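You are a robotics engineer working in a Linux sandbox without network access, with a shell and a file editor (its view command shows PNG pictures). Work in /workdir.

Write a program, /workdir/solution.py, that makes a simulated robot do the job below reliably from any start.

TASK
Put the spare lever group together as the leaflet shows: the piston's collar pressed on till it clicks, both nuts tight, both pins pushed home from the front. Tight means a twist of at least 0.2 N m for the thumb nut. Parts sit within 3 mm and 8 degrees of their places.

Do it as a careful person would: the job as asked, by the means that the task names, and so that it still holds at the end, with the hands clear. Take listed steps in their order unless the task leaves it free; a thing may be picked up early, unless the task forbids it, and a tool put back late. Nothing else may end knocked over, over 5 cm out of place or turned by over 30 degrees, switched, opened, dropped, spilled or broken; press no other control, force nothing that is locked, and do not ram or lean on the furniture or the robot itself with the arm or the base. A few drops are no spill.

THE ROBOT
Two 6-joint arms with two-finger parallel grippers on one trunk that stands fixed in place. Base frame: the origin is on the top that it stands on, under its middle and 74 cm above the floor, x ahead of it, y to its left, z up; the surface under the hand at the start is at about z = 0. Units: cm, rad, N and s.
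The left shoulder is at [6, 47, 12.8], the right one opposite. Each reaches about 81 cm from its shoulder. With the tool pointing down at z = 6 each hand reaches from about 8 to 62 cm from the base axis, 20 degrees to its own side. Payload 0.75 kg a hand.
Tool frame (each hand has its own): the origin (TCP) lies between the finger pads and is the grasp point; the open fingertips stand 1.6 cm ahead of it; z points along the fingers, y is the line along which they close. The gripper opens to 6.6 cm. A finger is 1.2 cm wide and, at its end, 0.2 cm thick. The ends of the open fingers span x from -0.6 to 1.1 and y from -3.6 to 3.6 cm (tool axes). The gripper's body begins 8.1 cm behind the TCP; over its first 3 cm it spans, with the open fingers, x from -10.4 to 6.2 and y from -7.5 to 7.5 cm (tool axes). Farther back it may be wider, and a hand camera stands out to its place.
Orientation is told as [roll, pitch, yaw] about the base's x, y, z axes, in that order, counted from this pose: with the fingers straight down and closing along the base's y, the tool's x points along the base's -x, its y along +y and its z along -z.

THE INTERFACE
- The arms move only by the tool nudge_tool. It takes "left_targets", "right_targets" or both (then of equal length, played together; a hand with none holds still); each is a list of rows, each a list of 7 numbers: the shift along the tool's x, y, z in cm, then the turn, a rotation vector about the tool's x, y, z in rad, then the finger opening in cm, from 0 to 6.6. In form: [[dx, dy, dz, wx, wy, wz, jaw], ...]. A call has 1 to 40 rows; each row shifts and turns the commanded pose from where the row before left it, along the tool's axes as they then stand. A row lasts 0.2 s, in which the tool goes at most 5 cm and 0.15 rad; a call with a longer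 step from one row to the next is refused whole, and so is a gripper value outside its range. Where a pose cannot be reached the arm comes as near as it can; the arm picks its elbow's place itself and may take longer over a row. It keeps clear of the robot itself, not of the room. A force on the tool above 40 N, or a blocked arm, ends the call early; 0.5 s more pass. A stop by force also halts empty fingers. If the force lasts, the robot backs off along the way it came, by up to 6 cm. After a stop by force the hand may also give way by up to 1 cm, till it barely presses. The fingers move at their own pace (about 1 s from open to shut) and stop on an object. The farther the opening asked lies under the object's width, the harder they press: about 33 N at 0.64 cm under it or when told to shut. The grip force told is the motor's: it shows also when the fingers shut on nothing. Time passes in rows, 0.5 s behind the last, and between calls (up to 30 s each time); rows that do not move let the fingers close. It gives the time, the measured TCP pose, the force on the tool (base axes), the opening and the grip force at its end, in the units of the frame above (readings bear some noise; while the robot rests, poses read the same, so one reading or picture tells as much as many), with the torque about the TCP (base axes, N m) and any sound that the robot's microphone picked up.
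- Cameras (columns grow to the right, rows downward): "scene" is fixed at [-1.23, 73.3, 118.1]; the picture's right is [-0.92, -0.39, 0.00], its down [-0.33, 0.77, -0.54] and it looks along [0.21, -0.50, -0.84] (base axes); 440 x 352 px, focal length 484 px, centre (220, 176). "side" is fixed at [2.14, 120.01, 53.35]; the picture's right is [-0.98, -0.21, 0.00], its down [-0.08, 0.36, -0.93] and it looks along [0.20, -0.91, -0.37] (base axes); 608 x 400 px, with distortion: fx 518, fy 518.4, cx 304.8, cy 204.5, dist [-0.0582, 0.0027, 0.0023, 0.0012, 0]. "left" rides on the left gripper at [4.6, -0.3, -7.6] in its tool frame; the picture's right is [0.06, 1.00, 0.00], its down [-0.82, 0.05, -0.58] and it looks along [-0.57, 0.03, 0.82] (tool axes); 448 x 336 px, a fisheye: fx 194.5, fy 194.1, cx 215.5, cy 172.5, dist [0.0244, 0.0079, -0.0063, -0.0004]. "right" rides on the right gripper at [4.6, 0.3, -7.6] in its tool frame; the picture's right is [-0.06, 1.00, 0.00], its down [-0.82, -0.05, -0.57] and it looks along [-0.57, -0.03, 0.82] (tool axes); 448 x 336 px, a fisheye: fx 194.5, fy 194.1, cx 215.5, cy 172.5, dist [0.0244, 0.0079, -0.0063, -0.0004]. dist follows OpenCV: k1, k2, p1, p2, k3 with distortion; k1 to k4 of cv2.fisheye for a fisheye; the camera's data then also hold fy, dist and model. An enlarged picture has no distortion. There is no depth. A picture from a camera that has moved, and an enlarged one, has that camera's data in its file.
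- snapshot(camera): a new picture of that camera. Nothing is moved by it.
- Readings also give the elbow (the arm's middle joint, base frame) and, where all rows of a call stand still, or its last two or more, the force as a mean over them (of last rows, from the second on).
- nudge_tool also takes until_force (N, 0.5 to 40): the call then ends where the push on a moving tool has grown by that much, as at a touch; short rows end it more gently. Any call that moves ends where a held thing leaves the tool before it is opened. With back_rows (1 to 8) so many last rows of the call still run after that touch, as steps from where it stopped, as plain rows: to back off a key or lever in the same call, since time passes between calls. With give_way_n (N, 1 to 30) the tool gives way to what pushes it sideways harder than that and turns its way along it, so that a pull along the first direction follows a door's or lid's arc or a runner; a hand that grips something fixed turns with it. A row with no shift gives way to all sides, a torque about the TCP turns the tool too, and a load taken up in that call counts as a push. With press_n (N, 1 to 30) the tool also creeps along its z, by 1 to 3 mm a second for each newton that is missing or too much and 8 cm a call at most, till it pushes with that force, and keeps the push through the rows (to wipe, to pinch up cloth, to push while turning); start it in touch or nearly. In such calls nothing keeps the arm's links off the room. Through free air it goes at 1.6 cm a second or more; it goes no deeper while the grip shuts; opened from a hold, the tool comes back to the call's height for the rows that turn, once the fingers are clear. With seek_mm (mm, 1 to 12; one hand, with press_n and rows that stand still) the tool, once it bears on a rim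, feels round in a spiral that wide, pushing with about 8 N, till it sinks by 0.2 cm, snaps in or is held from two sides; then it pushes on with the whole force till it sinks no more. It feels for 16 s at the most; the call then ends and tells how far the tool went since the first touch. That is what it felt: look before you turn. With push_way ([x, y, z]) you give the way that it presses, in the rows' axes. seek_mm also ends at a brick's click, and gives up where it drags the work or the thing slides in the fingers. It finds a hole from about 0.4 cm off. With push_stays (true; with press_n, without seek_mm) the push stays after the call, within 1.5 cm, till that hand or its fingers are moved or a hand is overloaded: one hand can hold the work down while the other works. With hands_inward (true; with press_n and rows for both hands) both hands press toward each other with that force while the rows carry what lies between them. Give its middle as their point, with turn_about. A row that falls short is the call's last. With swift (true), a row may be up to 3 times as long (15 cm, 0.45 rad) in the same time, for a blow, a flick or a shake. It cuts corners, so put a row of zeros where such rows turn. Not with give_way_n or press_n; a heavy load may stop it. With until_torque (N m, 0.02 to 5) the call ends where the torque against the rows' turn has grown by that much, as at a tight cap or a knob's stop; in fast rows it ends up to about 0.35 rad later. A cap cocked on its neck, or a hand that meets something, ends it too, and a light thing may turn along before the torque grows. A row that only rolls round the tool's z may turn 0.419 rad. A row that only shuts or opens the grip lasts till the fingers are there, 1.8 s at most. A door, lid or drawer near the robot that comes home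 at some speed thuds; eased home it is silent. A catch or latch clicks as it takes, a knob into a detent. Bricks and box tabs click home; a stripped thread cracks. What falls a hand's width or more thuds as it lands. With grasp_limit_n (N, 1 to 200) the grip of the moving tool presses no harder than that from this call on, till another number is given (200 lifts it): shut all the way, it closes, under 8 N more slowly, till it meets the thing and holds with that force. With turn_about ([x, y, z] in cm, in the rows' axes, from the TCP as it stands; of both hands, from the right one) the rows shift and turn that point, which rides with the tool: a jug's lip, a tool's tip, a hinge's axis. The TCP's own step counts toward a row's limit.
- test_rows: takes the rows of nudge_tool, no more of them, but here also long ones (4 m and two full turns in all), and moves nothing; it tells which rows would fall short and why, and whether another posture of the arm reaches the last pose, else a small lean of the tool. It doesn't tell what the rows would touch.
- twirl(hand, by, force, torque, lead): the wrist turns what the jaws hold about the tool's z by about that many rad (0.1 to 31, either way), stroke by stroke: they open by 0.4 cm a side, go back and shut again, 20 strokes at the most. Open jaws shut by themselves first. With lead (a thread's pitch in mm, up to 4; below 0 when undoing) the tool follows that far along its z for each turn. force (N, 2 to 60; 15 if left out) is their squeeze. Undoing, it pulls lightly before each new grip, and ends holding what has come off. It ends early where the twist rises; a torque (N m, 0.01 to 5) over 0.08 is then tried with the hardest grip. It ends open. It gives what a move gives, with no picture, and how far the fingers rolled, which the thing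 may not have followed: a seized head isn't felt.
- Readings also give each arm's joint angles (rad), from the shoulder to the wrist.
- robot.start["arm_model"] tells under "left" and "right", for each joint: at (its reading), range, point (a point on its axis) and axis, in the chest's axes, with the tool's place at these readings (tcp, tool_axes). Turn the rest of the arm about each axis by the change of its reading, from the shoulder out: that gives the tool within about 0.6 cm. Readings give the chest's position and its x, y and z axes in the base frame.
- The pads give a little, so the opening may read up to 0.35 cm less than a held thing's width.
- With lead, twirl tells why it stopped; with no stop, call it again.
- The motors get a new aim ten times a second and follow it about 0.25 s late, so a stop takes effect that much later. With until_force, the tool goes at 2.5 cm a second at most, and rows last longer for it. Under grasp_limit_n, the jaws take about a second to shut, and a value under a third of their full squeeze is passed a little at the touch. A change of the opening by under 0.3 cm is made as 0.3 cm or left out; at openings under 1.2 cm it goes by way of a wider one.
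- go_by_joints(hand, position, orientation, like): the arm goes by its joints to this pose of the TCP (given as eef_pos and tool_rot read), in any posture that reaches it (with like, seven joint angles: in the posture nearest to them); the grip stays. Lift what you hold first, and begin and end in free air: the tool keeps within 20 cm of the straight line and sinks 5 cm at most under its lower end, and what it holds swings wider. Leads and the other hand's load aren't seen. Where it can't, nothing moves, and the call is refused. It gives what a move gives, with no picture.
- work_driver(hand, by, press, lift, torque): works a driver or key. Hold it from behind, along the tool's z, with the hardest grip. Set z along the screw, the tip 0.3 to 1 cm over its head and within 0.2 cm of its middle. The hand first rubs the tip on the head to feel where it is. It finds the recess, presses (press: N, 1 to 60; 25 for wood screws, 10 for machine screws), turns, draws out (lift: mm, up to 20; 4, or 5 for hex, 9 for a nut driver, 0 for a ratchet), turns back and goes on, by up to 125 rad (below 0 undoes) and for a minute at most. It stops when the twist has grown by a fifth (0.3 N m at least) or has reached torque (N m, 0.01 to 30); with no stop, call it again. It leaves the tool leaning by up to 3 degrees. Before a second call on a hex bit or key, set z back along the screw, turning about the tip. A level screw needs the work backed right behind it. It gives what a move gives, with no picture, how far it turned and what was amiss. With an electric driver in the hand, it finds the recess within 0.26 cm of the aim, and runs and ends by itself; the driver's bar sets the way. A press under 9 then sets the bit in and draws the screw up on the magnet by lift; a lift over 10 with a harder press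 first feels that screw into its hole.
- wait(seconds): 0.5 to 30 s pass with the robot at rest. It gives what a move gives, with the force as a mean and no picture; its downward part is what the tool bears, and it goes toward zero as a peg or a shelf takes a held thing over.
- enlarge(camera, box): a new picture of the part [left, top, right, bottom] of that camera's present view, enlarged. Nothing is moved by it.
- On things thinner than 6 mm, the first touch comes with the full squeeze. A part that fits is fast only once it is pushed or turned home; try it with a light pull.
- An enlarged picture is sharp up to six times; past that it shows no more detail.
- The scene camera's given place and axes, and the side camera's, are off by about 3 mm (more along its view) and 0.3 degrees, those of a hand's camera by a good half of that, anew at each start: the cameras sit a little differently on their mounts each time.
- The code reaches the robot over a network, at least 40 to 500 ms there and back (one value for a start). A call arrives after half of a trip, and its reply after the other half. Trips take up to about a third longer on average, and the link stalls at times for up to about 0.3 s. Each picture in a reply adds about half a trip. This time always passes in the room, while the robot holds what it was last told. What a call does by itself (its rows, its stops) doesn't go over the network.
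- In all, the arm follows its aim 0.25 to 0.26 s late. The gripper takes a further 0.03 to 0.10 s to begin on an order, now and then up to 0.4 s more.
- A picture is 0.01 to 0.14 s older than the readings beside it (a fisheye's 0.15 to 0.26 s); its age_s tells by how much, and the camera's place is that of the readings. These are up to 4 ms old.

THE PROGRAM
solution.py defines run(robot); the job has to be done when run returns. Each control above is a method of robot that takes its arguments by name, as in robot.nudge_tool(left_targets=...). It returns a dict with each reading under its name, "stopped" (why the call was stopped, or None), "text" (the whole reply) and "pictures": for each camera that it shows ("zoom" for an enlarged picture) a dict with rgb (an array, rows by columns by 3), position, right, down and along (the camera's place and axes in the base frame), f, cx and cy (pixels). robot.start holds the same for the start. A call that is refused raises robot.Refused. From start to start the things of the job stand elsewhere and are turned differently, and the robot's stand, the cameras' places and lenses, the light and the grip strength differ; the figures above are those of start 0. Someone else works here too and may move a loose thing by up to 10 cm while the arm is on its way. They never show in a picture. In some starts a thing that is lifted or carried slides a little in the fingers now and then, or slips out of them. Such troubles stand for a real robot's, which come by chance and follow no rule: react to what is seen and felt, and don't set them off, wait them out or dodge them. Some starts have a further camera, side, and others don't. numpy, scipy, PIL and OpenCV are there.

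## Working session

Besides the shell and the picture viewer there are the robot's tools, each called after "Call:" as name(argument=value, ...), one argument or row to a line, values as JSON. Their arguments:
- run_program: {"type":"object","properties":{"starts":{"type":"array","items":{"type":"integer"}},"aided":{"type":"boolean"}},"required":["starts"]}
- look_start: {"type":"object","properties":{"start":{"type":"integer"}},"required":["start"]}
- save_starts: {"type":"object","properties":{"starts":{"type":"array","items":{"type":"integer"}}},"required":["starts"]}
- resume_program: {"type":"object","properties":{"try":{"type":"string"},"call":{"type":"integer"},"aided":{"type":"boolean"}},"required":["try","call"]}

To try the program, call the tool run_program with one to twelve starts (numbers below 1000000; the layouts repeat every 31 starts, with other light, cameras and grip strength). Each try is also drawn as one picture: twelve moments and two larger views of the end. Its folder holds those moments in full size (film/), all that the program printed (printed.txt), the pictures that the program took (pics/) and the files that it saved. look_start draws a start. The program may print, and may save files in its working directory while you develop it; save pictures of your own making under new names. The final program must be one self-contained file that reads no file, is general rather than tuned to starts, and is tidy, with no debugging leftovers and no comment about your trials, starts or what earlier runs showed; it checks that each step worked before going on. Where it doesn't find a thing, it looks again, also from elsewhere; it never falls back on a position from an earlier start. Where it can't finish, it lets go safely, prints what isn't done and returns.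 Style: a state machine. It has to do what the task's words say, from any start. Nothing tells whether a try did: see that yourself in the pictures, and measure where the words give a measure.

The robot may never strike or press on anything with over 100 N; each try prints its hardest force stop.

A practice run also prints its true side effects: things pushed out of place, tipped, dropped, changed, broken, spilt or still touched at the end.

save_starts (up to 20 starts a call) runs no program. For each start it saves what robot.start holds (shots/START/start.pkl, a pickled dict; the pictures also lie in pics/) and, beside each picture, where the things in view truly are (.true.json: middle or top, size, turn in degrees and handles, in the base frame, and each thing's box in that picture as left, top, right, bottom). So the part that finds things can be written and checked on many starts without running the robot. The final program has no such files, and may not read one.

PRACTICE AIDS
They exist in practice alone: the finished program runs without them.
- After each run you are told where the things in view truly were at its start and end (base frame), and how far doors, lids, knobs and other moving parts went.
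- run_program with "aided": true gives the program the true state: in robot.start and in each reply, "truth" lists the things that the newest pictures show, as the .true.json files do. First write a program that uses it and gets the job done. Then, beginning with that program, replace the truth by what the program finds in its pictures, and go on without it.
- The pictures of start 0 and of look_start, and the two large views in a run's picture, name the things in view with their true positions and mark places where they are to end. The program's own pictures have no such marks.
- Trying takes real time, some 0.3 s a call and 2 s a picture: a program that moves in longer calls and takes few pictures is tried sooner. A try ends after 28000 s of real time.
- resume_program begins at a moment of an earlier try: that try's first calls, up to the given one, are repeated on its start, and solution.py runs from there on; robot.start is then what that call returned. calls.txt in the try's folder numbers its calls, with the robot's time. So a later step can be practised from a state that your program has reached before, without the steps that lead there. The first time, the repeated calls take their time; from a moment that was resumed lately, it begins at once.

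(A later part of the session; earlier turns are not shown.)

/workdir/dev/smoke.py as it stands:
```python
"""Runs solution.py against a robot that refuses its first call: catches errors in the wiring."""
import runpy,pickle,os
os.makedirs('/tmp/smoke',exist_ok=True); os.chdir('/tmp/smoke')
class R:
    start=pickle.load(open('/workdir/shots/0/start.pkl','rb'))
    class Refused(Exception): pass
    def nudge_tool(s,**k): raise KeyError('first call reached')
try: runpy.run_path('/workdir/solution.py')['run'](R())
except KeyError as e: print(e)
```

```bash
cd /workdir && python3 dev/smoke.py 2>&1 | tail -20; python3 dev/lint.py 2>&1 | tail -30; wc -l src/*.py
```

```text
stopped = self.attempt(arm, rows, **options)
  File "/workdir/solution.py", line 1531, in attempt
    stopped = self.note(self.robot.nudge_tool(**{arm.name + "_targets": targets}, **options))["stopped"]
                        ~~~~~~~~~~~~~~~~~~~~~^^^^^^^^^^^^^^^^^^^^^^^^^^^^^^^^^^^^^^^^^^^^^^^
  File "/workdir/solution.py", line 2497, in call
    r=f(**k); G.n+=1; G.t=r.get('t',G.t)
  File "/workdir/dev/smoke.py", line 7, in nudge_tool
    def nudge_tool(s,**k): raise KeyError('first call reached')
                           ^^^^^^^^^^^^^^^^^^^^^^^^^^^^^^^^^^^^
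KeyError: 'first call reached'

calls 0 t 0 real 0 cpu 1
unused local h in solid_skin
unused local image in gradient
unused local uv in edge_slopes
unused local gain in slide
unused local tangents in unsure_steps
unused local pull in route
unused local local in overlap
unused local seen in sight_tongue
unused local view in check_table
unused local picture in look
unused local picture in find_load
unused local axes in find_load
unused local blockers in find_load
unused local ends in withdraw
unused local hand in retreat
unused local room in turning_stand
   110 src/a_geom.py
   153 src/b_shapes.py
   213 src/c_parts.py
   200 src/d_vision.py
   131 src/e_belief.py
   207 src/f_arms.py
   211 src/g_plan.py
   111 src/h_moves.py
   163 src/h_views.py
   209 src/i_cell.py
   148 src/i_find.py
   239 src/j_hands.py
   220 src/k_fit.py
   175 src/l_job.py
  2490 total
```

```bash
cd /workdir && cat src/a_geom.py src/b_shapes.py src/c_parts.py
```

```text
import itertools
import math
from contextlib import suppress
from functools import partial

import cv2
import numpy as np
from scipy import ndimage
from scipy.spatial import ConvexHull
from scipy.spatial.transform import Rotation

# ---------------------------------------------------------------- geometry (cm, rad)

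EYE = np.eye(3)
UP = np.array([0.0, 0.0, 1.0])
DOWNWARD = np.diag([-1.0, 1.0, -1.0])
CUBE = np.array(list(itertools.product((-1.0, 1.0), repeat=3)))


def rot(v):
    return cv2.Rodrigues(np.asarray(v, float).reshape(3, 1))[0]


def rotvec(R):
    return Rotation.from_matrix(R).as_rotvec()


def rot_x(a):
    c, s = math.cos(a), math.sin(a)
    return np.array([[1.0, 0, 0], [0, c, -s], [0, s, c]])


def rot_y(a):
    c, s = math.cos(a), math.sin(a)
    return np.array([[c, 0, s], [0, 1.0, 0], [-s, 0, c]])


def rot_z(a):
    c, s = math.cos(a), math.sin(a)
    return np.array([[c, -s, 0], [s, c, 0], [0, 0, 1.0]])


def frame(R=EYE, p=(0, 0, 0)):
    M = np.eye(4)
    M[:3, :3] = R
    M[:3, 3] = p
    return M


def shift(x=0.0, y=0.0, z=0.0):
    return frame(EYE, (x, y, z))


def flat(x, y, z=0.0, yaw=0.0):
    return frame(rot_z(yaw), (x, y, z))


def inv(M):
    return frame(M[:3, :3].T, -M[:3, :3].T @ M[:3, 3])


def carry(M, points):
    return np.asarray(points, float) @ M[:3, :3].T + M[:3, 3]


def yaw_of(M):
    return math.atan2(M[1, 0] - M[0, 1], M[0, 0] + M[1, 1])


def tilt_of(M):
    return math.acos(min(1.0, max(-1.0, M[2, 2])))


def wrap(a, period=2 * math.pi):
    return (a + period / 2) % period - period / 2


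def norm(v):
    return float(np.linalg.norm(v))


def unit(v):
    v = np.asarray(v, float)
    return v / np.maximum(np.linalg.norm(v, axis=-1, keepdims=True), 1e-12)


def skew(v):
    return np.array([[0, -v[2], v[1]], [v[2], 0, -v[0]], [-v[1], v[0], 0.0]])


def nudged(M, step):
    """The pose M shifted by step[:3] and turned by step[3:] about its origin, in its parent's axes."""
    return frame(rot(step[3:]) @ M[:3, :3], M[:3, 3] + step[:3])


def gap(M, goal):
    """The step for which nudged(M, step) is the goal."""
    return np.r_[goal[:3, 3] - M[:3, 3], rotvec(goal[:3, :3] @ M[:3, :3].T)]


def blend(A, B, t):
    return nudged(A, gap(A, B) * t)


def turn_onto(a, b):
    """The least rotation that takes the direction a to the direction b."""
    axis = np.cross(a, b)
    return rot(unit(axis) * math.atan2(norm(axis), float(np.dot(a, b))))


# ---------------------------------------------------------------- shapes: their edges, and what they hide

class Lathe:
    """A surface of revolution about the z axis of `at`, from a profile of (radius, z) points.

    `mute` lists the profile points whose circles are not drawn; `walls` lists the
    profile segments that show an outline (all, if left out).
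    """

    def __init__(self, profile, at=np.eye(4), mute=(), walls=None, tag=""):
        self.profile, self.at, self.tag = np.array(profile, float), at, tag
        self.back, self.mute = np.linalg.inv(at), mute
        self.walls = range(len(profile) - 1) if walls is None else walls

    def edges(self, eye, step):
        points, tangents = [], []
        for i, (r, z) in enumerate(self.profile):
            if r > 0 and i not in self.mute:
                a = np.linspace(0, 2 * math.pi, max(12, int(2 * math.pi * r / step)), endpoint=False)
                points.append(np.c_[r * np.cos(a), r * np.sin(a), np.full(len(a), z)])
                tangents.append(np.c_[-np.sin(a), np.cos(a), 0 * a])
        e = carry(self.back, eye)
        for i in self.walls:
            (r0, z0), (r1, z1) = self.profile[i], self.profile[i + 1]
            if abs(z1 - z0) < 0.25:
                continue
            c = (r0 + (r1 - r0) / (z1 - z0) * (e[2] - z0)) / max(math.hypot(e[0], e[1]), 1e-6)
            if abs(c) < 1:
                for a in math.atan2(e[1], e[0]) + np.array([1, -1]) * math.acos(c):
                    p, d = line_samples((r0 * math.cos(a), r0 * math.sin(a), z0),
                                        (r1 * math.cos(a), r1 * math.sin(a), z1), step)
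                    points.append(p)
                    tangents.append(d)
        if not points:
            return np.zeros((0, 3)), np.zeros((0, 3))
        return carry(self.at, np.vstack(points)), np.vstack(tangents) @ self.at[:3, :3].T

    def hides(self, eye, points, last):
        e = carry(self.back, eye)
        d = carry(self.back, points) - e
        dd, ed, ee = d[:, 0] ** 2 + d[:, 1] ** 2, d[:, :2] @ e[:2], e[:2] @ e[:2]
        hidden = np.zeros(len(d), bool)
        if not (ee - ed ** 2 / (dd + 1e-12) < self.profile[:, 0].max() ** 2).any():
            return hidden
        for (r0, z0), (r1, z1) in zip(self.profile, self.profile[1:]):
            if abs(z1 - z0) < 1e-6:
                t = (z0 - e[2]) / (d[:, 2] + 1e-12)
                r = np.sqrt(np.abs(ee + 2 * ed * t + dd * t * t))
                hidden |= (t > 0) & (t < last) & (r > min(r0, r1)) & (r < max(r0, r1))
                continue
            k = (r1 - r0) / (z1 - z0)
            m, n = r0 + k * (e[2] - z0), k * d[:, 2]
            a, b, c = dd - n * n + 1e-12, ed - m * n, ee - m * m
            disc = b * b - a * c
            root = np.sqrt(np.maximum(disc, 0))
            for t in ((-b - root) / a, (-b + root) / a):
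                z = e[2] + t * d[:, 2]
                hidden |= (disc > 1e-7 * np.abs(b * b)) & (t > 0) & (t < last) & (z > min(z0, z1)) & (z < max(z0, z1))
        return hidden


class Hull:
    """A convex solid, given by its corners and by the lines on it that show as edges.

    `holes` are (centre, axis, radius) of round holes that one can look into.
    """

    def __init__(self, corners, lines=(), holes=(), at=np.eye(4), tag=""):
        self.corners, self.tag = carry(at, corners), tag
        self.lines = [carry(at, line) for line in lines]
        self.holes = [(carry(at, c), at[:3, :3] @ np.array(a, float), r) for c, a, r in holes]
        self.planes = np.unique(ConvexHull(self.corners).equations.round(6), axis=0)

    def edges(self, eye, step):
        parts = [line_samples(a, b, step) for a, b in self.lines]
        if not parts:
            return np.zeros((0, 3)), np.zeros((0, 3))
        return np.vstack([p for p, _ in parts]), np.vstack([d for _, d in parts])

    def hides(self, eye, points, last):
        d = points - eye
        height = self.planes[:, :3] @ eye + self.planes[:, 3] + 0.004
        rate = d @ self.planes[:, :3].T + 1e-12
        t = -height / rate
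        enter = np.where(rate < 0, t, 0).max(1)
        leave = np.where(rate > 0, t, 9e9).min(1)
        hidden = (enter < leave) & (enter < last)
        for centre, axis, radius in self.holes:
            off = eye + d * enter[:, None] - centre
            hidden &= np.linalg.norm(off - np.outer(off @ axis, axis), axis=1) > radius
        return hidden

    def distance(self, points):
        return (points @ self.planes[:, :3].T + self.planes[:, 3]).max(1)


def line_samples(a, b, step):
    a, b = np.array(a, float), np.array(b, float)
    n = max(1, int(round(norm(b - a) / step)))
    return a + np.outer((np.arange(n) + 0.5) / n, b - a), np.tile(unit(b - a), (n, 1))


def outline(x0, x1, y0, y1, r=0.0, n=4):
    """A rectangle with corners rounded by r."""
    if r == 0:
        return [(x1, y1), (x0, y1), (x0, y0), (x1, y0)]
    centres = outline(x0 + r, x1 - r, y0 + r, y1 - r)
    return [(x + r * math.cos(a), y + r * math.sin(a)) for i, (x, y) in enumerate(centres)
            for a in np.linspace(i, i + 1, n + 1) * math.pi / 2]


def loop(corners):
    return list(zip(corners, corners[1:] + corners[:1]))


def prism(shape, z0, z1, at=np.eye(4), holes=(), top=None, draw="bts", tag=""):
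    """A solid between `shape` at z0 and `top` at z1; `draw` picks its bottom, top and side edges."""
    low = [(x, y, z0) for x, y in shape]
    high = [(x, y, z1) for x, y in (top or shape)]
    lines = (loop(low) if "b" in draw else []) + (loop(high) if "t" in draw else [])
    if "s" in draw and len(shape) == 4:
        lines += list(zip(low, high))
    return Hull(low + high, lines, holes, at, tag)


def box(x0, x1, y0, y1, z0, z1, **more):
    return prism(outline(x0, x1, y0, y1), z0, z1, **more)


def bore(radius, chamfer, z0, z1, at=np.eye(4), tag=""):
    """The wall of a through hole with a chamfer at each end."""
    return Lathe([(radius + chamfer, z0), (radius, z0 + chamfer), (radius, z1 - chamfer), (radius + chamfer, z1)],
                 at, walls=(), tag=tag)


def visible_edges(body, eye, step, blockers=()):
    """Points and tangents on the edges of a body (a list of shapes) that an eye sees, and the shape of each.

    `blockers` are (pose, body) of other things, in this body's frame.
    """
    parts = [shape.edges(eye, step) for shape in body]
    points, tangents = np.vstack([p for p, _ in parts]), np.vstack([d for _, d in parts])
    owner = np.concatenate([np.full(len(p), i) for i, (p, _) in enumerate(parts)])
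    for pose, shapes, play in [(np.eye(4), body, 0.04)] + [(*blocker, 0.3) for blocker in blockers]:
        back = inv(pose)
        for shape in shapes:
            if len(points):
                last = 1 - play / np.linalg.norm(points - eye, axis=1)
                keep = ~shape.hides(carry(back, eye), carry(back, points), last)
                points, tangents, owner = points[keep], tangents[keep], owner[keep]
    return points, tangents, owner


# ---------------------------------------------------------------- solids, for keeping clear

def block(x0, x1, y0, y1, z0, z1, corner=0.0, hole=0.0, at=np.eye(4)):
    """A solid: its pose, and its half sizes, corner radius and the radius of a hole along its z."""
    middle = shift((x0 + x1) / 2, (y0 + y1) / 2, (z0 + z1) / 2)
    return at @ middle, np.array([(x1 - x0) / 2, (y1 - y0) / 2, (z1 - z0) / 2, corner, hole])


def column(r, z0, z1, hole=0.0, at=np.eye(4)):
    return block(-r, r, -r, r, z0, z1, r, hole, at)


def posed(pose, solids):
    return [(pose @ at, size) for at, size in solids]


def skin(corners, spacing):
    """Points on the sides of a solid given by two matching loops of corners, and on its ends."""
    low, high = (np.array(c, float) for c in corners)
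    levels = np.linspace(0, 1, int(math.ceil(np.linalg.norm(high - low, axis=1).max() / spacing)) + 1)
    points = []
    for t in levels:
        ring = low + (high - low) * t
        for a, b in zip(ring, np.roll(ring, -1, 0)):
            points.append(np.linspace(a, b, int(math.ceil(norm(b - a) / spacing + 1e-6)), endpoint=False))
    for ring in (low, high):
        n = int(math.ceil(max(norm(ring[1] - ring[0]), norm(ring[2] - ring[1])) / spacing)) + 1
        points += [np.linspace(a, b, n)[1:-1] for a, b in
                   zip(np.linspace(ring[0], ring[1], n)[1:-1], np.linspace(ring[3], ring[2], n)[1:-1])]
    return np.vstack(points)


def solid_skin(solid, spacing):
    at, (x, y, z, corner, hole) = solid
    points = skin([[(a, b, h) for a, b in outline(-x, x, -y, y)] for h in (-z, z)], spacing)
    core = np.clip(points[:, :2], [corner - x, corner - y], [x - corner, y - corner])
    off = points[:, :2] - core
    points[:, :2] = core + off * np.minimum(1, corner / (np.linalg.norm(off, axis=1, keepdims=True) + 1e-9))
    return carry(at, points[np.hypot(points[:, 0], points[:, 1]) >= hole])


class Room:
    """Solids, the table and other clutter, with the distance from points to the nearest of them."""

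    def __init__(self, solids, clutter=None, table=True):
        self.back = np.array([inv(at)[:3] for at, _ in solids]).reshape(-1, 3, 4)
        self.size = np.array([size for _, size in solids]).reshape(-1, 5)
        self.clutter, self.table = clutter, table

    def distance(self, points, within=6.0):
        nearest = np.minimum(points[:, 2], within) if self.table else np.full(len(points), within)
        if self.clutter:
            nearest = np.minimum(nearest, self.clutter.distance(points))
        middle = (points.min(0) + points.max(0)) / 2
        span = norm(points.max(0) - middle) + within
        near = np.linalg.norm(np.maximum(np.abs(self.back @ np.r_[middle, 1]) - self.size[:, :3], 0), axis=1) < span
        if near.any():
            local = np.abs(self.back[near, :, :3] @ points.T + self.back[near, :, 3:])
            x, y, z, corner, hole = self.size[near].T[:, :, None]
            across = outside(local[:, 0] - x + corner, local[:, 1] - y + corner) - corner
            across = np.where(hole > 0, np.maximum(across, hole - np.hypot(local[:, 0], local[:, 1])), across)
            nearest = np.minimum(nearest, outside(across, local[:, 2] - z).min(0))
        return nearest


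def outside(a, b):
    """The signed distance to the quadrant in which a and b are both below zero."""
    return np.hypot(np.maximum(a, 0), np.maximum(b, 0)) + np.minimum(np.maximum(a, b), 0)


# ---------------------------------------------------------------- the parts, each in its own frame

class Kind:
    """A kind of part: the shapes that show, the solids to keep clear of, and its symmetry about z (0: round)."""

    def __init__(self, name, body, solids, symmetry):
        self.name, self.body, self.solids, self.symmetry = name, body, solids, symmetry
        self.points = np.vstack([solid_skin(s, 0.9) for s in solids])
        self.low, self.high = self.points.min(0), self.points.max(0)
        self.middle = (self.low + self.high) / 2
        self.radius = float(np.linalg.norm(self.points - self.middle, axis=1).max())


ALONG_X, ALONG_Y = frame(rot_y(math.pi / 2)), frame(rot_x(-math.pi / 2))
FRONT = np.array([0.0, -1.0, 0.0])  # the side of the head's label, and of the pins' heads on the board
POST_X, STUD_Y, STUD_TOP, PIVOT_Z, ROD_TOP = -4.8, 4.6, 11.52, 14.8, 15.8


def tongue(x, hole_z):
    """The flat end with a cross hole that the post and the piston rod have."""
    flats = outline(x - 0.68, x + 0.68, -0.4, 0.4)
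    return [prism(flats, hole_z - 0.8, hole_z + 0.68, holes=[((x, 0, hole_z), (0, 1, 0), 0.435)], tag="tongue"),
            prism(flats, hole_z + 0.68, hole_z + 1, top=outline(x - 0.5, x + 0.5, -0.22, 0.22), draw="ts", tag="tongue"),
            bore(0.343, 0.08, -0.4, 0.4, shift(x, 0, hole_z) @ ALONG_Y, tag="tongue")]


def ring(inner, outer, c, squash=0.0):
    """A ring with chamfers, squashed along its y by a share of its width."""
    return [Lathe([(inner, c), (inner, 0.8 - c), (inner + c, 0.8), (outer - c, 0.8), (outer, 0.8 - c), (outer, c),
                   (outer - c, 0), (inner + c, 0), (inner, c)], np.diag([1, 1 - squash, 1, 1]),
                  walls=(4,), mute=(6, 7, 8))]


def seal_body(width=4.8):
    return ring(1.45, 2.4, 0.08, max(0.0, 1 - (width + 0.05) / 4.8))


def cheek(y0, y1):
    pivots = (0.0, POST_X)
    return [prism(outline(-6.0, 2.6, -0.8, 0.8, 0.27, 2), y0, y1, ALONG_Y,
                  holes=[((x, 0, 0), (0, 0, 1), 0.435) for x in pivots]),
            *(bore(0.344, 0.08, y0, y1, shift(x) @ ALONG_Y) for x in pivots)]


HEAD = Kind(
    "group head",
    [box(-6.56, 14.58, -5.35, 5.35, 0, 1.2),
     box(4.8, 10.86, -4.31, -2.9, 1.1, 1.22, draw="t", tag="label"),
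     Lathe([(3.9, 1.2), (3.9, 2.24), (3.4, 2.74), (3.4, 8.12)], mute=(0, 2, 3), walls=()),
     prism(outline(-3.5, 3.5, -5.8, 5.8, 1.58), 8.12, 9.12, holes=[((0, 0, 0), (0, 0, 1), 2.865)]),
     Lathe([(2.855, 9.12), (2.745, 9.01), (2.745, 3.0)], mute=(2,), walls=()),
     *(Lathe([(0.38, 9.12), (0.38, STUD_TOP - 0.08), (0.3, STUD_TOP), (0, STUD_TOP)], shift(0, y))
       for y in (STUD_Y, -STUD_Y)),
     Lathe([(0.795, 1.2), (0.795, 14.0), (0, 14.0)], shift(POST_X), mute=(0,)),
     *tongue(POST_X, PIVOT_Z),
     box(11.55, 13.51, -1.27, 1.27, 1.2, 13.58)],
    [block(-6.56, 14.58, -5.35, 5.35, 0, 1.2), column(3.9, 1.2, 8.12, 2.745),
     block(-3.5, 3.5, -5.8, 5.8, 8.12, 9.12, 1.58, 2.745),
     column(0.38, 9.12, STUD_TOP, at=shift(0, STUD_Y)), column(0.38, 9.12, STUD_TOP, at=shift(0, -STUD_Y)),
     column(0.8, 1.2, 14.0, at=shift(POST_X)), block(POST_X - 0.68, POST_X + 0.68, -0.4, 0.4, 14.0, ROD_TOP),
     block(11.55, 13.51, -1.27, 1.27, 1.2, 13.58)], 1)
BOARD_BLOCKS = [(-11.5, 11.5, -13, 13, 0, 0.8), (1, 10, 0, 2.03, 0.8, 4.82), (-9.52, -2.56, 7.34, 10.71, 0.8, 3.03),
                (6, 8.48, 7.34, 10.71, 0.8, 2.75), (-10, -3.05, -0.37, 0.37, 0.8, 1.8), (-10, -3.05, -5.37, -4.63, 0.8, 1.8)]
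BOARD = Kind("parts board", [box(*b) for b in BOARD_BLOCKS], [block(*b) for b in BOARD_BLOCKS], 1)
LINER = Kind(
    "liner",
    [Lathe([(2.42, 0), (2.42, 6.27), (2.55, 6.4), (3.0, 6.4), (3.0, 6.1), (2.715, 6.1), (2.715, 0.15), (2.565, 0),
            (2.42, 0)], walls=(3, 5), mute=(7, 8))],
    [column(2.715, 0, 6.1, 2.42), column(3.0, 6.1, 6.4, 2.42)], 0)
PISTON = Kind(
    "piston",
    [Lathe([(0, 0), (2.35, 0), (2.35, 0.78), (1.39, 0.78), (1.39, 2.98), (1.19, 3.18), (0.795, 3.18)], tag="foot"),
     Lathe([(0.795, 3.18), (0.795, 10.93), (0.725, 11.0), (0, 11.0)], mute=(0,), tag="rod"),
     *tongue(0, 11.8)],
    [column(2.35, 0, 0.8), column(1.39, 0.8, 3.2), column(0.8, 3.2, 11.0), block(-0.68, 0.68, -0.4, 0.4, 11.0, 12.8)], 2)
SEAL = Kind("seal", seal_body(), [column(2.4, 0, 0.8, 1.45)], 0)
SPACER = Kind("spacer ring", ring(1.43, 2.3, 0.087), [column(2.3, 0, 0.8, 1.43)], 0)
COLLAR = Kind(
    "collar",
    [Lathe([(0.828, 0), (0.828, 1.6), (1.25, 1.6), (1.35, 1.5), (1.35, 0.4), (2.2, 0.4), (2.2, 0), (0.828, 0)],
           walls=(3, 5), mute=(7,))],
    [column(2.2, 0, 0.4, 0.83), column(1.35, 0.4, 1.6, 0.83)], 0)
COVER_HOLES = [(0, 0.845), (STUD_Y, 0.454), (-STUD_Y, 0.454)]
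COVER = Kind(
    "cover",
    [prism(outline(-2.9, 2.9, -5.8, 5.8, 1.39), 0, 1, holes=[((0, y, 0), (0, 0, 1), r + 0.125) for y, r in COVER_HOLES]),
     *(bore(r, 0.115, 0, 1, shift(0, y)) for y, r in COVER_HOLES)],
    [block(-2.9, 2.9, -5.8, 5.8, 0, 1, 1.39, 0.845)], 2)
NUT = Kind("thumb nut", [Lathe([(0, 0), (1.28, 0), (1.28, 1.5), (1.2, 1.6), (0, 1.6)], mute=(2,))],
           [column(1.3, 0, 1.6)], 0)
LEVER = Kind(
    "lever",
    [*cheek(0.44, 0.84), *cheek(-0.84, -0.44), box(-4.08, -3.52, -0.44, 0.44, -0.8, 0.8),
     box(0.73, 2.6, -0.44, 0.44, -0.8, 0.8), Lathe([(0.48, 2.6), (0.48, 8.02)], ALONG_X),
     Lathe([(0, 8.02), (0.77, 8.02), (1.08, 9.19), (1.08, 16.02), (0.68, 16.84), (0, 16.84)], ALONG_X, mute=(2, 3))],
    [block(-6.0, 2.6, -0.84, 0.84, -0.8, 0.8), column(0.48, 2.6, 8.02, at=ALONG_X),
     column(1.1, 8.02, 16.84, at=ALONG_X)], 1)
PIN = Kind(
    "pin",
    [Lathe([(0, -1.6), (0.61, -1.6), (0.69, -1.52), (0.69, 0), (0.3, 0)], mute=(2,), tag="head"),
     Lathe([(0.3, 0), (0.3, 2.2), (0.12, 2.5), (0, 2.5)], mute=(0, 1), tag="shaft")],
    [column(0.69, -1.6, 0), column(0.3, 0, 2.5)], 0)

# Where the board keeps its parts.
ON_BOARD = [(COVER, shift(-6.54, -2.49, 1.8)), (LEVER, shift(-5.35, 9.03, 3.9)),
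            (PIN, shift(2.97, -0.05, 3.37) @ ALONG_Y), (PIN, shift(8.0, -0.05, 3.37) @ ALONG_Y)]
BOARD_TOP = 0.8


def rest_of(kind):
    """How a part lies on a level top."""
    return {PIN: shift(z=0.69) @ ALONG_X, LEVER: shift(z=0.8) @ frame(rot_y(-0.02))}.get(kind, np.eye(4))


# ---------------------------------------------------------------- the hand, in the tool's frame

JAW_MAX = 6.6
PINCH = np.array([0.385, 0.0, 1.575])  # between the ends of the fingertips
FINGER_LOOPS = [[(x, y, z) for x, y in outline(*span)] for z, span in (
    (1.575, (-0.117, 0.888, -0.008, 0.15)), (-3.5, (-1.95, 1.82, 0.51, 2.62)), (-5.0, (-2.6, 2.4, 0.65, 2.8)),
    (-7.8, (-2.0, 2.0, 0.75, 2.8)))]
KNUCKLE = [(2.4, 0.8, -3.9), (2.4, 2.8, -3.9)]
PALM = [block(-2.4, 2.4, -7.5, 7.5, -10.1, -7.7), block(2.4, 6.2, -1.4, 1.4, -9.8, -7.0),
        block(-11.0, -2.4, -2.3, 2.3, -14.5, -8.1), block(-3.2, 3.2, -3.5, 3.5, -22.0, -10.1)]
FINGER_SKIN = np.vstack([skin(FINGER_LOOPS[i:i + 2], spacing) for i, spacing in enumerate((0.5, 0.9, 1.2))])
PALM_SKIN = np.vstack([solid_skin(s, 1.6) for s in PALM])


def finger_points(width):
    side = FINGER_SKIN + (0, width / 2, 0)
    return np.vstack([side, side * (1, -1, 1)])


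def finger_body(width):
    """The fingers as the hand's camera sees them."""
    body = []
    for sign in (1, -1):
        tip, root, *rest = ([(x, sign * (y + width / 2), z) for x, y, z in ring] for ring in [*FINGER_LOOPS, KNUCKLE])
        half = [np.add(a, b) / 2 for a, b in zip(tip, root)]
        body += [Hull(tip + root, [(tip[2], tip[3]), (tip[0], half[0]), (tip[2], half[2])]), Hull(sum(rest, root))]
    return body
```

```bash
cd /workdir && cat src/d_vision.py src/e_belief.py
```

```text
# ---------------------------------------------------------------- pictures, and fitting shapes to their edges

class Picture:
    """A camera's picture with its lens; `pose` is the camera's place as the robot tells it."""

    BINS = 8

    def __init__(self, data):
        self.rgb = np.asarray(data["rgb"])
        self.height, self.width = self.rgb.shape[:2]
        self.f = np.array([data["f"], data.get("fy", data["f"])], float)
        self.centre = np.array([data["cx"], data["cy"]], float)
        self.lens, self.dist = data.get("model"), np.array(data.get("dist", ()), float)
        u, _, vt = np.linalg.svd(np.array([data["right"], data["down"], data["along"]], float).T)
        self.pose = frame(u @ vt, data["position"])
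        self._gradient, self._maps = None, {}

    def project(self, points):
        """Pixels (whole numbers at their middles) of points given in the camera's axes."""
        points = np.asarray(points, float)
        xy, z = points[..., :2], points[..., 2:]
        if self.lens == "fisheye":
            r = np.linalg.norm(xy, axis=-1, keepdims=True) + 1e-9
            a = np.minimum(np.arctan2(r, z), 1.6)
            xy = xy / r * a * (1 + sum(k * a ** (2 * i + 2) for i, k in enumerate(self.dist)))
        else:
            xy = xy / np.maximum(z, 0.05)
            if len(self.dist):
                k1, k2, p1, p2, k3 = self.dist
                x, y = xy[..., :1], xy[..., 1:]
                s = np.minimum(x * x + y * y, 2.0)
                xy = xy * (1 + k1 * s + k2 * s * s + k3 * s ** 3) + np.concatenate(
                    [2 * p1 * x * y + p2 * (s + 2 * x * x), p1 * (s + 2 * y * y) + 2 * p2 * x * y], -1)
        return xy * self.f + self.centre - 0.5

    def shows(self, uv, margin=3):
        inside = ((uv[..., 0] > margin) & (uv[..., 0] < self.width - 1 - margin)
                  & (uv[..., 1] > margin) & (uv[..., 1] < self.height - 1 - margin))
        if self.lens == "fisheye":
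            inside &= np.linalg.norm((uv - self.centre) / self.f, axis=-1) < 1.08
        return inside

    @property
    def gradient(self):
        """Colour gradients along the columns and rows, with the darks stretched."""
        if self._gradient is None:
            image = cv2.GaussianBlur(np.sqrt(self.rgb.astype(np.float32) + 8) * 22, (0, 0), 0.7)
            self._gradient = [cv2.Sobel(image, cv2.CV_32F, i, 1 - i, ksize=3, scale=1 / 8) for i in (1, 0)]
        return self._gradient

    def edge_maps(self, blur):
        """For each direction, how near each pixel is to an edge that runs across it, from 0 to 1."""
        if blur not in self._maps:
            gx, gy = self.gradient
            xx, yy, xy = (gx * gx).sum(2), (gy * gy).sum(2), (gx * gy).sum(2)
            angle = 0.5 * np.arctan2(2 * xy, xx - yy)
            power = np.sqrt(xx + yy)
            power = power ** 2 / (power ** 2 + 5.0 ** 2) * (power >= 0.8 * cv2.dilate(power, np.ones((3, 3))))
            disc = cv2.getStructuringElement(cv2.MORPH_ELLIPSE, (2 * int(blur) + 1,) * 2)
            maps = []
            for b in range(self.BINS):
                off = wrap(angle - b * math.pi / self.BINS, math.pi)
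                near = cv2.dilate((power * np.exp(-(off / 0.33) ** 2)).astype(np.float32), disc)
                maps.append(cv2.GaussianBlur(near, (0, 0), 0.6 * blur))
            self._maps[blur] = np.array(maps)
        return self._maps[blur]

    def edges_across(self, uv, normal, reach):
        """The strength, from 0 to 1, and the exact offset of the edges on each normal within reach."""
        offsets = np.arange(-reach - 1, reach + 2, dtype=np.float32)
        along = np.c_[-normal[:, 1], normal[:, 0]]
        spots = uv[:, None] + normal[:, None] * offsets[None, :, None]
        gx, gy = (sum(cv2.remap(g, (spots + along[:, None] * s).astype(np.float32), None, cv2.INTER_LINEAR)
                      for s in (-1.5, 0, 1.5)) / 3 for g in self.gradient)
        nx, ny = normal[:, 0, None, None], normal[:, 1, None, None]
        across = np.linalg.norm(gx * nx + gy * ny, axis=2)
        aside = np.linalg.norm(gy * nx - gx * ny, axis=2)[:, 1:-1]
        before, here, after = across[:, :-2], across[:, 1:-1], across[:, 2:]
        peak = (here > before) & (here >= after)
        fine = 0.5 * (before - after) / np.minimum(before - 2 * here + after, -1e-6)
        strength = peak * here ** 2 / (here ** 2 + 4.0 ** 2) * np.exp(-(np.arctan2(aside, here) / 0.45) ** 2)
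        strength *= (here / (here + 25.0)) ** 0.3 * 1.25
        return np.minimum(strength, 1), offsets[1:-1] + np.clip(fine, -0.5, 0.5)


class Fit:
    """A body's pose in a camera's axes, what the edges tell about it, and how well they match."""

    def __init__(self, pose, info, score, count, by_shape):
        self.pose, self.info, self.score, self.count, self.by_shape = pose, info, score, count, by_shape


def edge_samples(picture, body, pose, blockers, spacing, most=900):
    """Evenly spread points on the body's edges that the picture should show."""
    eye = inv(pose)[:3, 3]
    pixel = max(norm(pose[:3, 3]), 6.0) / picture.f[0]
    points, tangents, owner = visible_edges(body, eye, max(0.05, spacing * pixel),
                                            [(inv(pose) @ M, b) for M, b in blockers])
    uv, _, length = project_edges(picture, pose, points, tangents)
    keep = np.flatnonzero(picture.shows(uv) & (carry(pose, points)[:, 2] > 1) & (length * pixel > 0.2))
    if len(keep) > most:
        keep = keep[np.linspace(0, len(keep) - 1, most).astype(int)]
    return points[keep], tangents[keep], owner[keep]


def project_edges(picture, pose, points, tangents):
    uv = picture.project(carry(pose, points))
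    run = (picture.project(carry(pose, points + 0.01 * tangents)) - uv) / 0.01
    return uv, unit(np.c_[-run[:, 1], run[:, 0]]), np.linalg.norm(run, axis=1)


def edge_slopes(picture, pose, points, normal):
    """How far each point moves along its normal, in pixels, for a step of the pose."""
    where = carry(pose, points)
    uv = picture.project(where)
    slope = np.stack([((picture.project(where + 1e-3 * e) - uv) * normal).sum(1) / 1e-3 for e in EYE], 1)
    return np.c_[slope, np.cross(where - pose[:3, 3], slope)]


def match_edges(picture, uv, normal, sigma):
    """For each point: the offset to its edge, the weight of that, and how sure the match is."""
    strength, offset = picture.edges_across(uv, normal, int(math.ceil(3 * sigma)))
    near = strength * np.exp(-0.5 * (offset / sigma) ** 2)
    total = near.sum(1)
    return (near * offset).sum(1) / (total + 1e-9), total / (total + 0.15), near.max(1)


def refine(picture, body, pose, guess, spread, blockers=(), sigmas=(4, 2.5, 1.5, 1.0)):
    """Pull the pose onto the picture's edges; `guess` with its covariance `spread` holds what they leave open."""
    prior = np.linalg.inv(spread)
    for sigma in sigmas:
        points, tangents, owner = edge_samples(picture, body, pose, blockers, 4)
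        if len(points) < 8:
            return None
        for _ in range(4):
            uv, normal, _ = project_edges(picture, pose, points, tangents)
            offset, weight, sure = match_edges(picture, uv, normal, sigma)
            slopes = edge_slopes(picture, pose, points, normal)
            weight = weight / (1.2 ** 2 + sigma ** 2)
            info = slopes.T @ (slopes * weight[:, None])
            step = np.linalg.solve(info + prior, slopes.T @ (weight * offset) * 1.3 + prior @ gap(pose, guess))
            pose = nudged(pose, step)
            if np.abs(slopes @ step).max() < 0.1 * sigma:
                break
    by_shape = {}
    for tag in {shape.tag for shape in body}:
        mine = np.array([shape.tag == tag for shape in body])[owner]
        by_shape[tag] = (float(sure[mine].mean()) if mine.any() else 0.0, int(mine.sum()))
    return Fit(pose, info, float(sure.mean()), len(points), by_shape)


def slide(picture, body, pose, spread, blockers, tries):
    """Slide the body's outline over the picture as far as `spread` allows; gives the best places with their scores."""
    points, tangents, _ = edge_samples(picture, body, pose, blockers, 7, 260)
    if len(points) < 8:
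        return []
    uv, normal, _ = project_edges(picture, pose, points, tangents)
    moves = np.stack([edge_slopes(picture, pose, points, np.tile(e, (len(points), 1))).mean(0) for e in np.eye(2)])
    wander = moves @ spread @ moves.T + np.eye(2)
    reach = np.minimum(3 * np.sqrt(np.diag(wander)), 130)
    pitch = max(1, int(round(reach.max() / 28)))
    du, dv = (np.arange(-(r // pitch), r // pitch + 1).astype(int) * pitch for r in reach)
    maps = picture.edge_maps(max(2, pitch))
    bins = np.round(np.arctan2(normal[:, 1], normal[:, 0]) / math.pi * picture.BINS).astype(int) % picture.BINS
    u, v = np.round(uv[:, :1]).astype(int) + du, np.round(uv[:, 1:]).astype(int) + dv
    inside = ((v >= 0) & (v < picture.height))[:, :, None] & ((u >= 0) & (u < picture.width))[:, None, :]
    values = maps[bins[:, None, None], v.clip(0, picture.height - 1)[:, :, None], u.clip(0, picture.width - 1)[:, None, :]]
    offsets = np.stack(np.meshgrid(du, dv), -1)
    score = np.where(inside, values, 0.25).mean(0) - 0.004 * (offsets @ np.linalg.inv(wander) * offsets).sum(-1)
    score = score.astype(np.float32)
    peaks = np.argwhere(score >= cv2.dilate(score, np.ones((5, 5))))
    peaks = sorted(peaks, key=lambda p: -score[p[0], p[1]])[:tries]
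    gain = spread @ moves.T @ np.linalg.inv(wander)
    return [(float(score[i, j]), nudged(pose, gain @ offsets[i, j])) for i, j in peaks]


def locate(picture, body, guess, spread, blockers=(), starts=None, tries=3):
    """The best fit of a body near a guess, in the camera's axes; None if the picture does not show it."""
    if starts is None:
        starts = [guess] + [nudged(guess, sign * s) for s in unsure_steps(picture, body, guess, spread)
                            for sign in (1, -1)]
    found = sorted((c for pose in starts for c in slide(picture, body, pose, spread, blockers, 2)), key=lambda c: -c[0])
    fits = [refine(picture, body, pose, guess, spread, blockers) for _, pose in found[:tries]]
    fits = [f for f in fits if f]
    prior = np.linalg.inv(spread)
    return max(fits, key=lambda f: f.score - 0.002 * gap(f.pose, guess) @ prior @ gap(f.pose, guess), default=None)


def unsure_steps(picture, body, pose, spread):
    """Likely steps of the pose that change the outline by more than a slide."""
    points, tangents, _ = edge_samples(picture, body, pose, (), 10, 150)
    if len(points) < 8:
        return []
    slopes = [edge_slopes(picture, pose, points, np.tile(e, (len(points), 1))) for e in np.eye(2)]
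    bend = np.vstack([s - s.mean(0) for s in slopes]) / math.sqrt(len(points))
    root = np.linalg.cholesky(spread)
    _, size, ways = np.linalg.svd(bend @ root, full_matrices=False)
    return [root @ way * k for s, way in zip(size[:3], ways) for k in ((0.8, 1.7) if s > 5 else (1.2,)) if s > 2]


# ---------------------------------------------------------------- what is believed about poses

def spread(across, up, tilt, turn):
    """A pose's covariance from the standard deviations of its shifts and turns."""
    return np.diag([across, across, up, tilt, tilt, turn]) ** 2


def lever_to(point, origin):
    """Takes a shift and a turn about `origin` to the shift of `point` and that turn."""
    A = np.eye(6)
    A[:3, 3:] = -skew(point - origin)
    return A


def in_axes(R):
    return np.kron(np.eye(2), R)


class Belief:
    """One Kalman filter over the arms' joint offsets, the cameras' mounts and the poses of the things."""

    def __init__(self):
        self.members, self.cov = [], np.zeros((0, 0))

    def enrol(self, member):
        self.members.append(member)
        self.cov = np.pad(self.cov, (0, 6))
        return slice(len(self.cov) - 6, len(self.cov))

    def restart(self, member, cov):
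        self.cov[member.slot] = self.cov[:, member.slot] = 0
        self.loosen(member, cov)

    def loosen(self, member, cov):
        self.cov[member.slot, member.slot] += cov

    def expect(self, camera, thing, size):
        """The thing's pose in the camera's axes, the covariance of that, and its slopes by the filter's state."""
        C, M = camera.world(), thing.world()
        slopes = in_axes(C[:3, :3].T) @ (thing.slopes(M[:3, 3]) - camera.slopes(M[:3, 3]))
        guess = inv(C) @ M
        wobble = lever_to(guess[:3, 3], np.zeros(3))
        noise = wobble @ spread(0.015, 0.015, 0.001, 0.001) @ wobble.T + np.diag([0.02] * 3 + [0.025 / size] * 3) ** 2
        return guess, slopes @ self.cov @ slopes.T + noise, slopes

    def learn(self, expected, fit):
        """Take in a fit that was made with the expected pose and its covariance as the prior."""
        guess, cov, slopes = expected
        gain = self.cov @ slopes.T
        step = gain @ np.linalg.solve(cov, gap(guess, fit.pose))
        self.cov -= gain @ np.linalg.solve(np.eye(6) + fit.info @ cov, fit.info) @ gain.T
        self.cov = (self.cov + self.cov.T) / 2
        for member in self.members:
            member.correct(step[member.slot])


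class Node:
    """Something with an uncertain pose in its holder's frame, or in the base frame if it has no holder."""

    def __init__(self, belief, pose, cov, holder=None):
        self.belief, self.slot = belief, belief.enrol(self)
        self.put(pose, cov, holder)

    def put(self, pose, cov, holder=None):
        self.pose, self.holder = pose, holder
        self.belief.restart(self, cov)

    def world(self):
        return self.holder.world() @ self.pose if self.holder else self.pose

    def slopes(self, point):
        """How a point that rides on this node shifts and turns for a step of the filter's state."""
        slopes = self.holder.slopes(point) if self.holder else np.zeros((6, len(self.belief.cov)))
        axes = self.holder.world()[:3, :3] if self.holder else EYE
        slopes[:, self.slot] += lever_to(point, self.world()[:3, 3]) @ in_axes(axes)
        return slopes

    def correct(self, step):
        self.pose = nudged(self.pose, step)


class Thing(Node):
    """A part, lost until it is put somewhere; `berth` is the place that it has to be drawn out of, if any."""

    def __init__(self, belief, kind):
        super().__init__(belief, np.eye(4), np.zeros((6, 6)))
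        self.kind, self.found, self.haunts, self.taken_from = kind, False, [], None

    def put(self, pose, cov, holder=None, berth=None):
        super().put(pose, cov, holder)
        self.found, self.berth = True, berth

    def whereabouts(self):
        return self.pose, self.holder, self.berth

    def lose(self, haunts=None):
        """The thing has to be looked for, first at its `haunts` or else where it was."""
        self.found, self.haunts = False, haunts or [self.whereabouts()]

    @property
    def lost(self):
        return not self.found or isinstance(self.holder, Thing) and self.holder.lost

    @property
    def placed(self):
        return bool(self.found or self.haunts) and (not isinstance(self.holder, Thing) or self.holder.placed)

    def body(self):
        return seal_body(self.holder.width) if self.kind is SEAL and isinstance(self.holder, Arm) else self.kind.body

    def points(self):
        return carry(self.world(), self.kind.points)

    def middle(self):
        return carry(self.world(), self.kind.middle)

    def solids(self):
        return posed(self.world(), self.kind.solids)


class Camera(Node):
    """A camera, fixed or on a hand; `lens` is its picture from the start."""

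    def __init__(self, belief, name, data, arm=None):
        self.name, self.lens, self.table_hue = name, Picture(data), None
        if arm:
            super().__init__(belief, inv(arm.world()) @ self.lens.pose, spread(0.2, 0.17, 0.003, 0.003), arm)
        else:
            super().__init__(belief, self.lens.pose, spread(0.4, 0.5, 0.006, 0.006))
```

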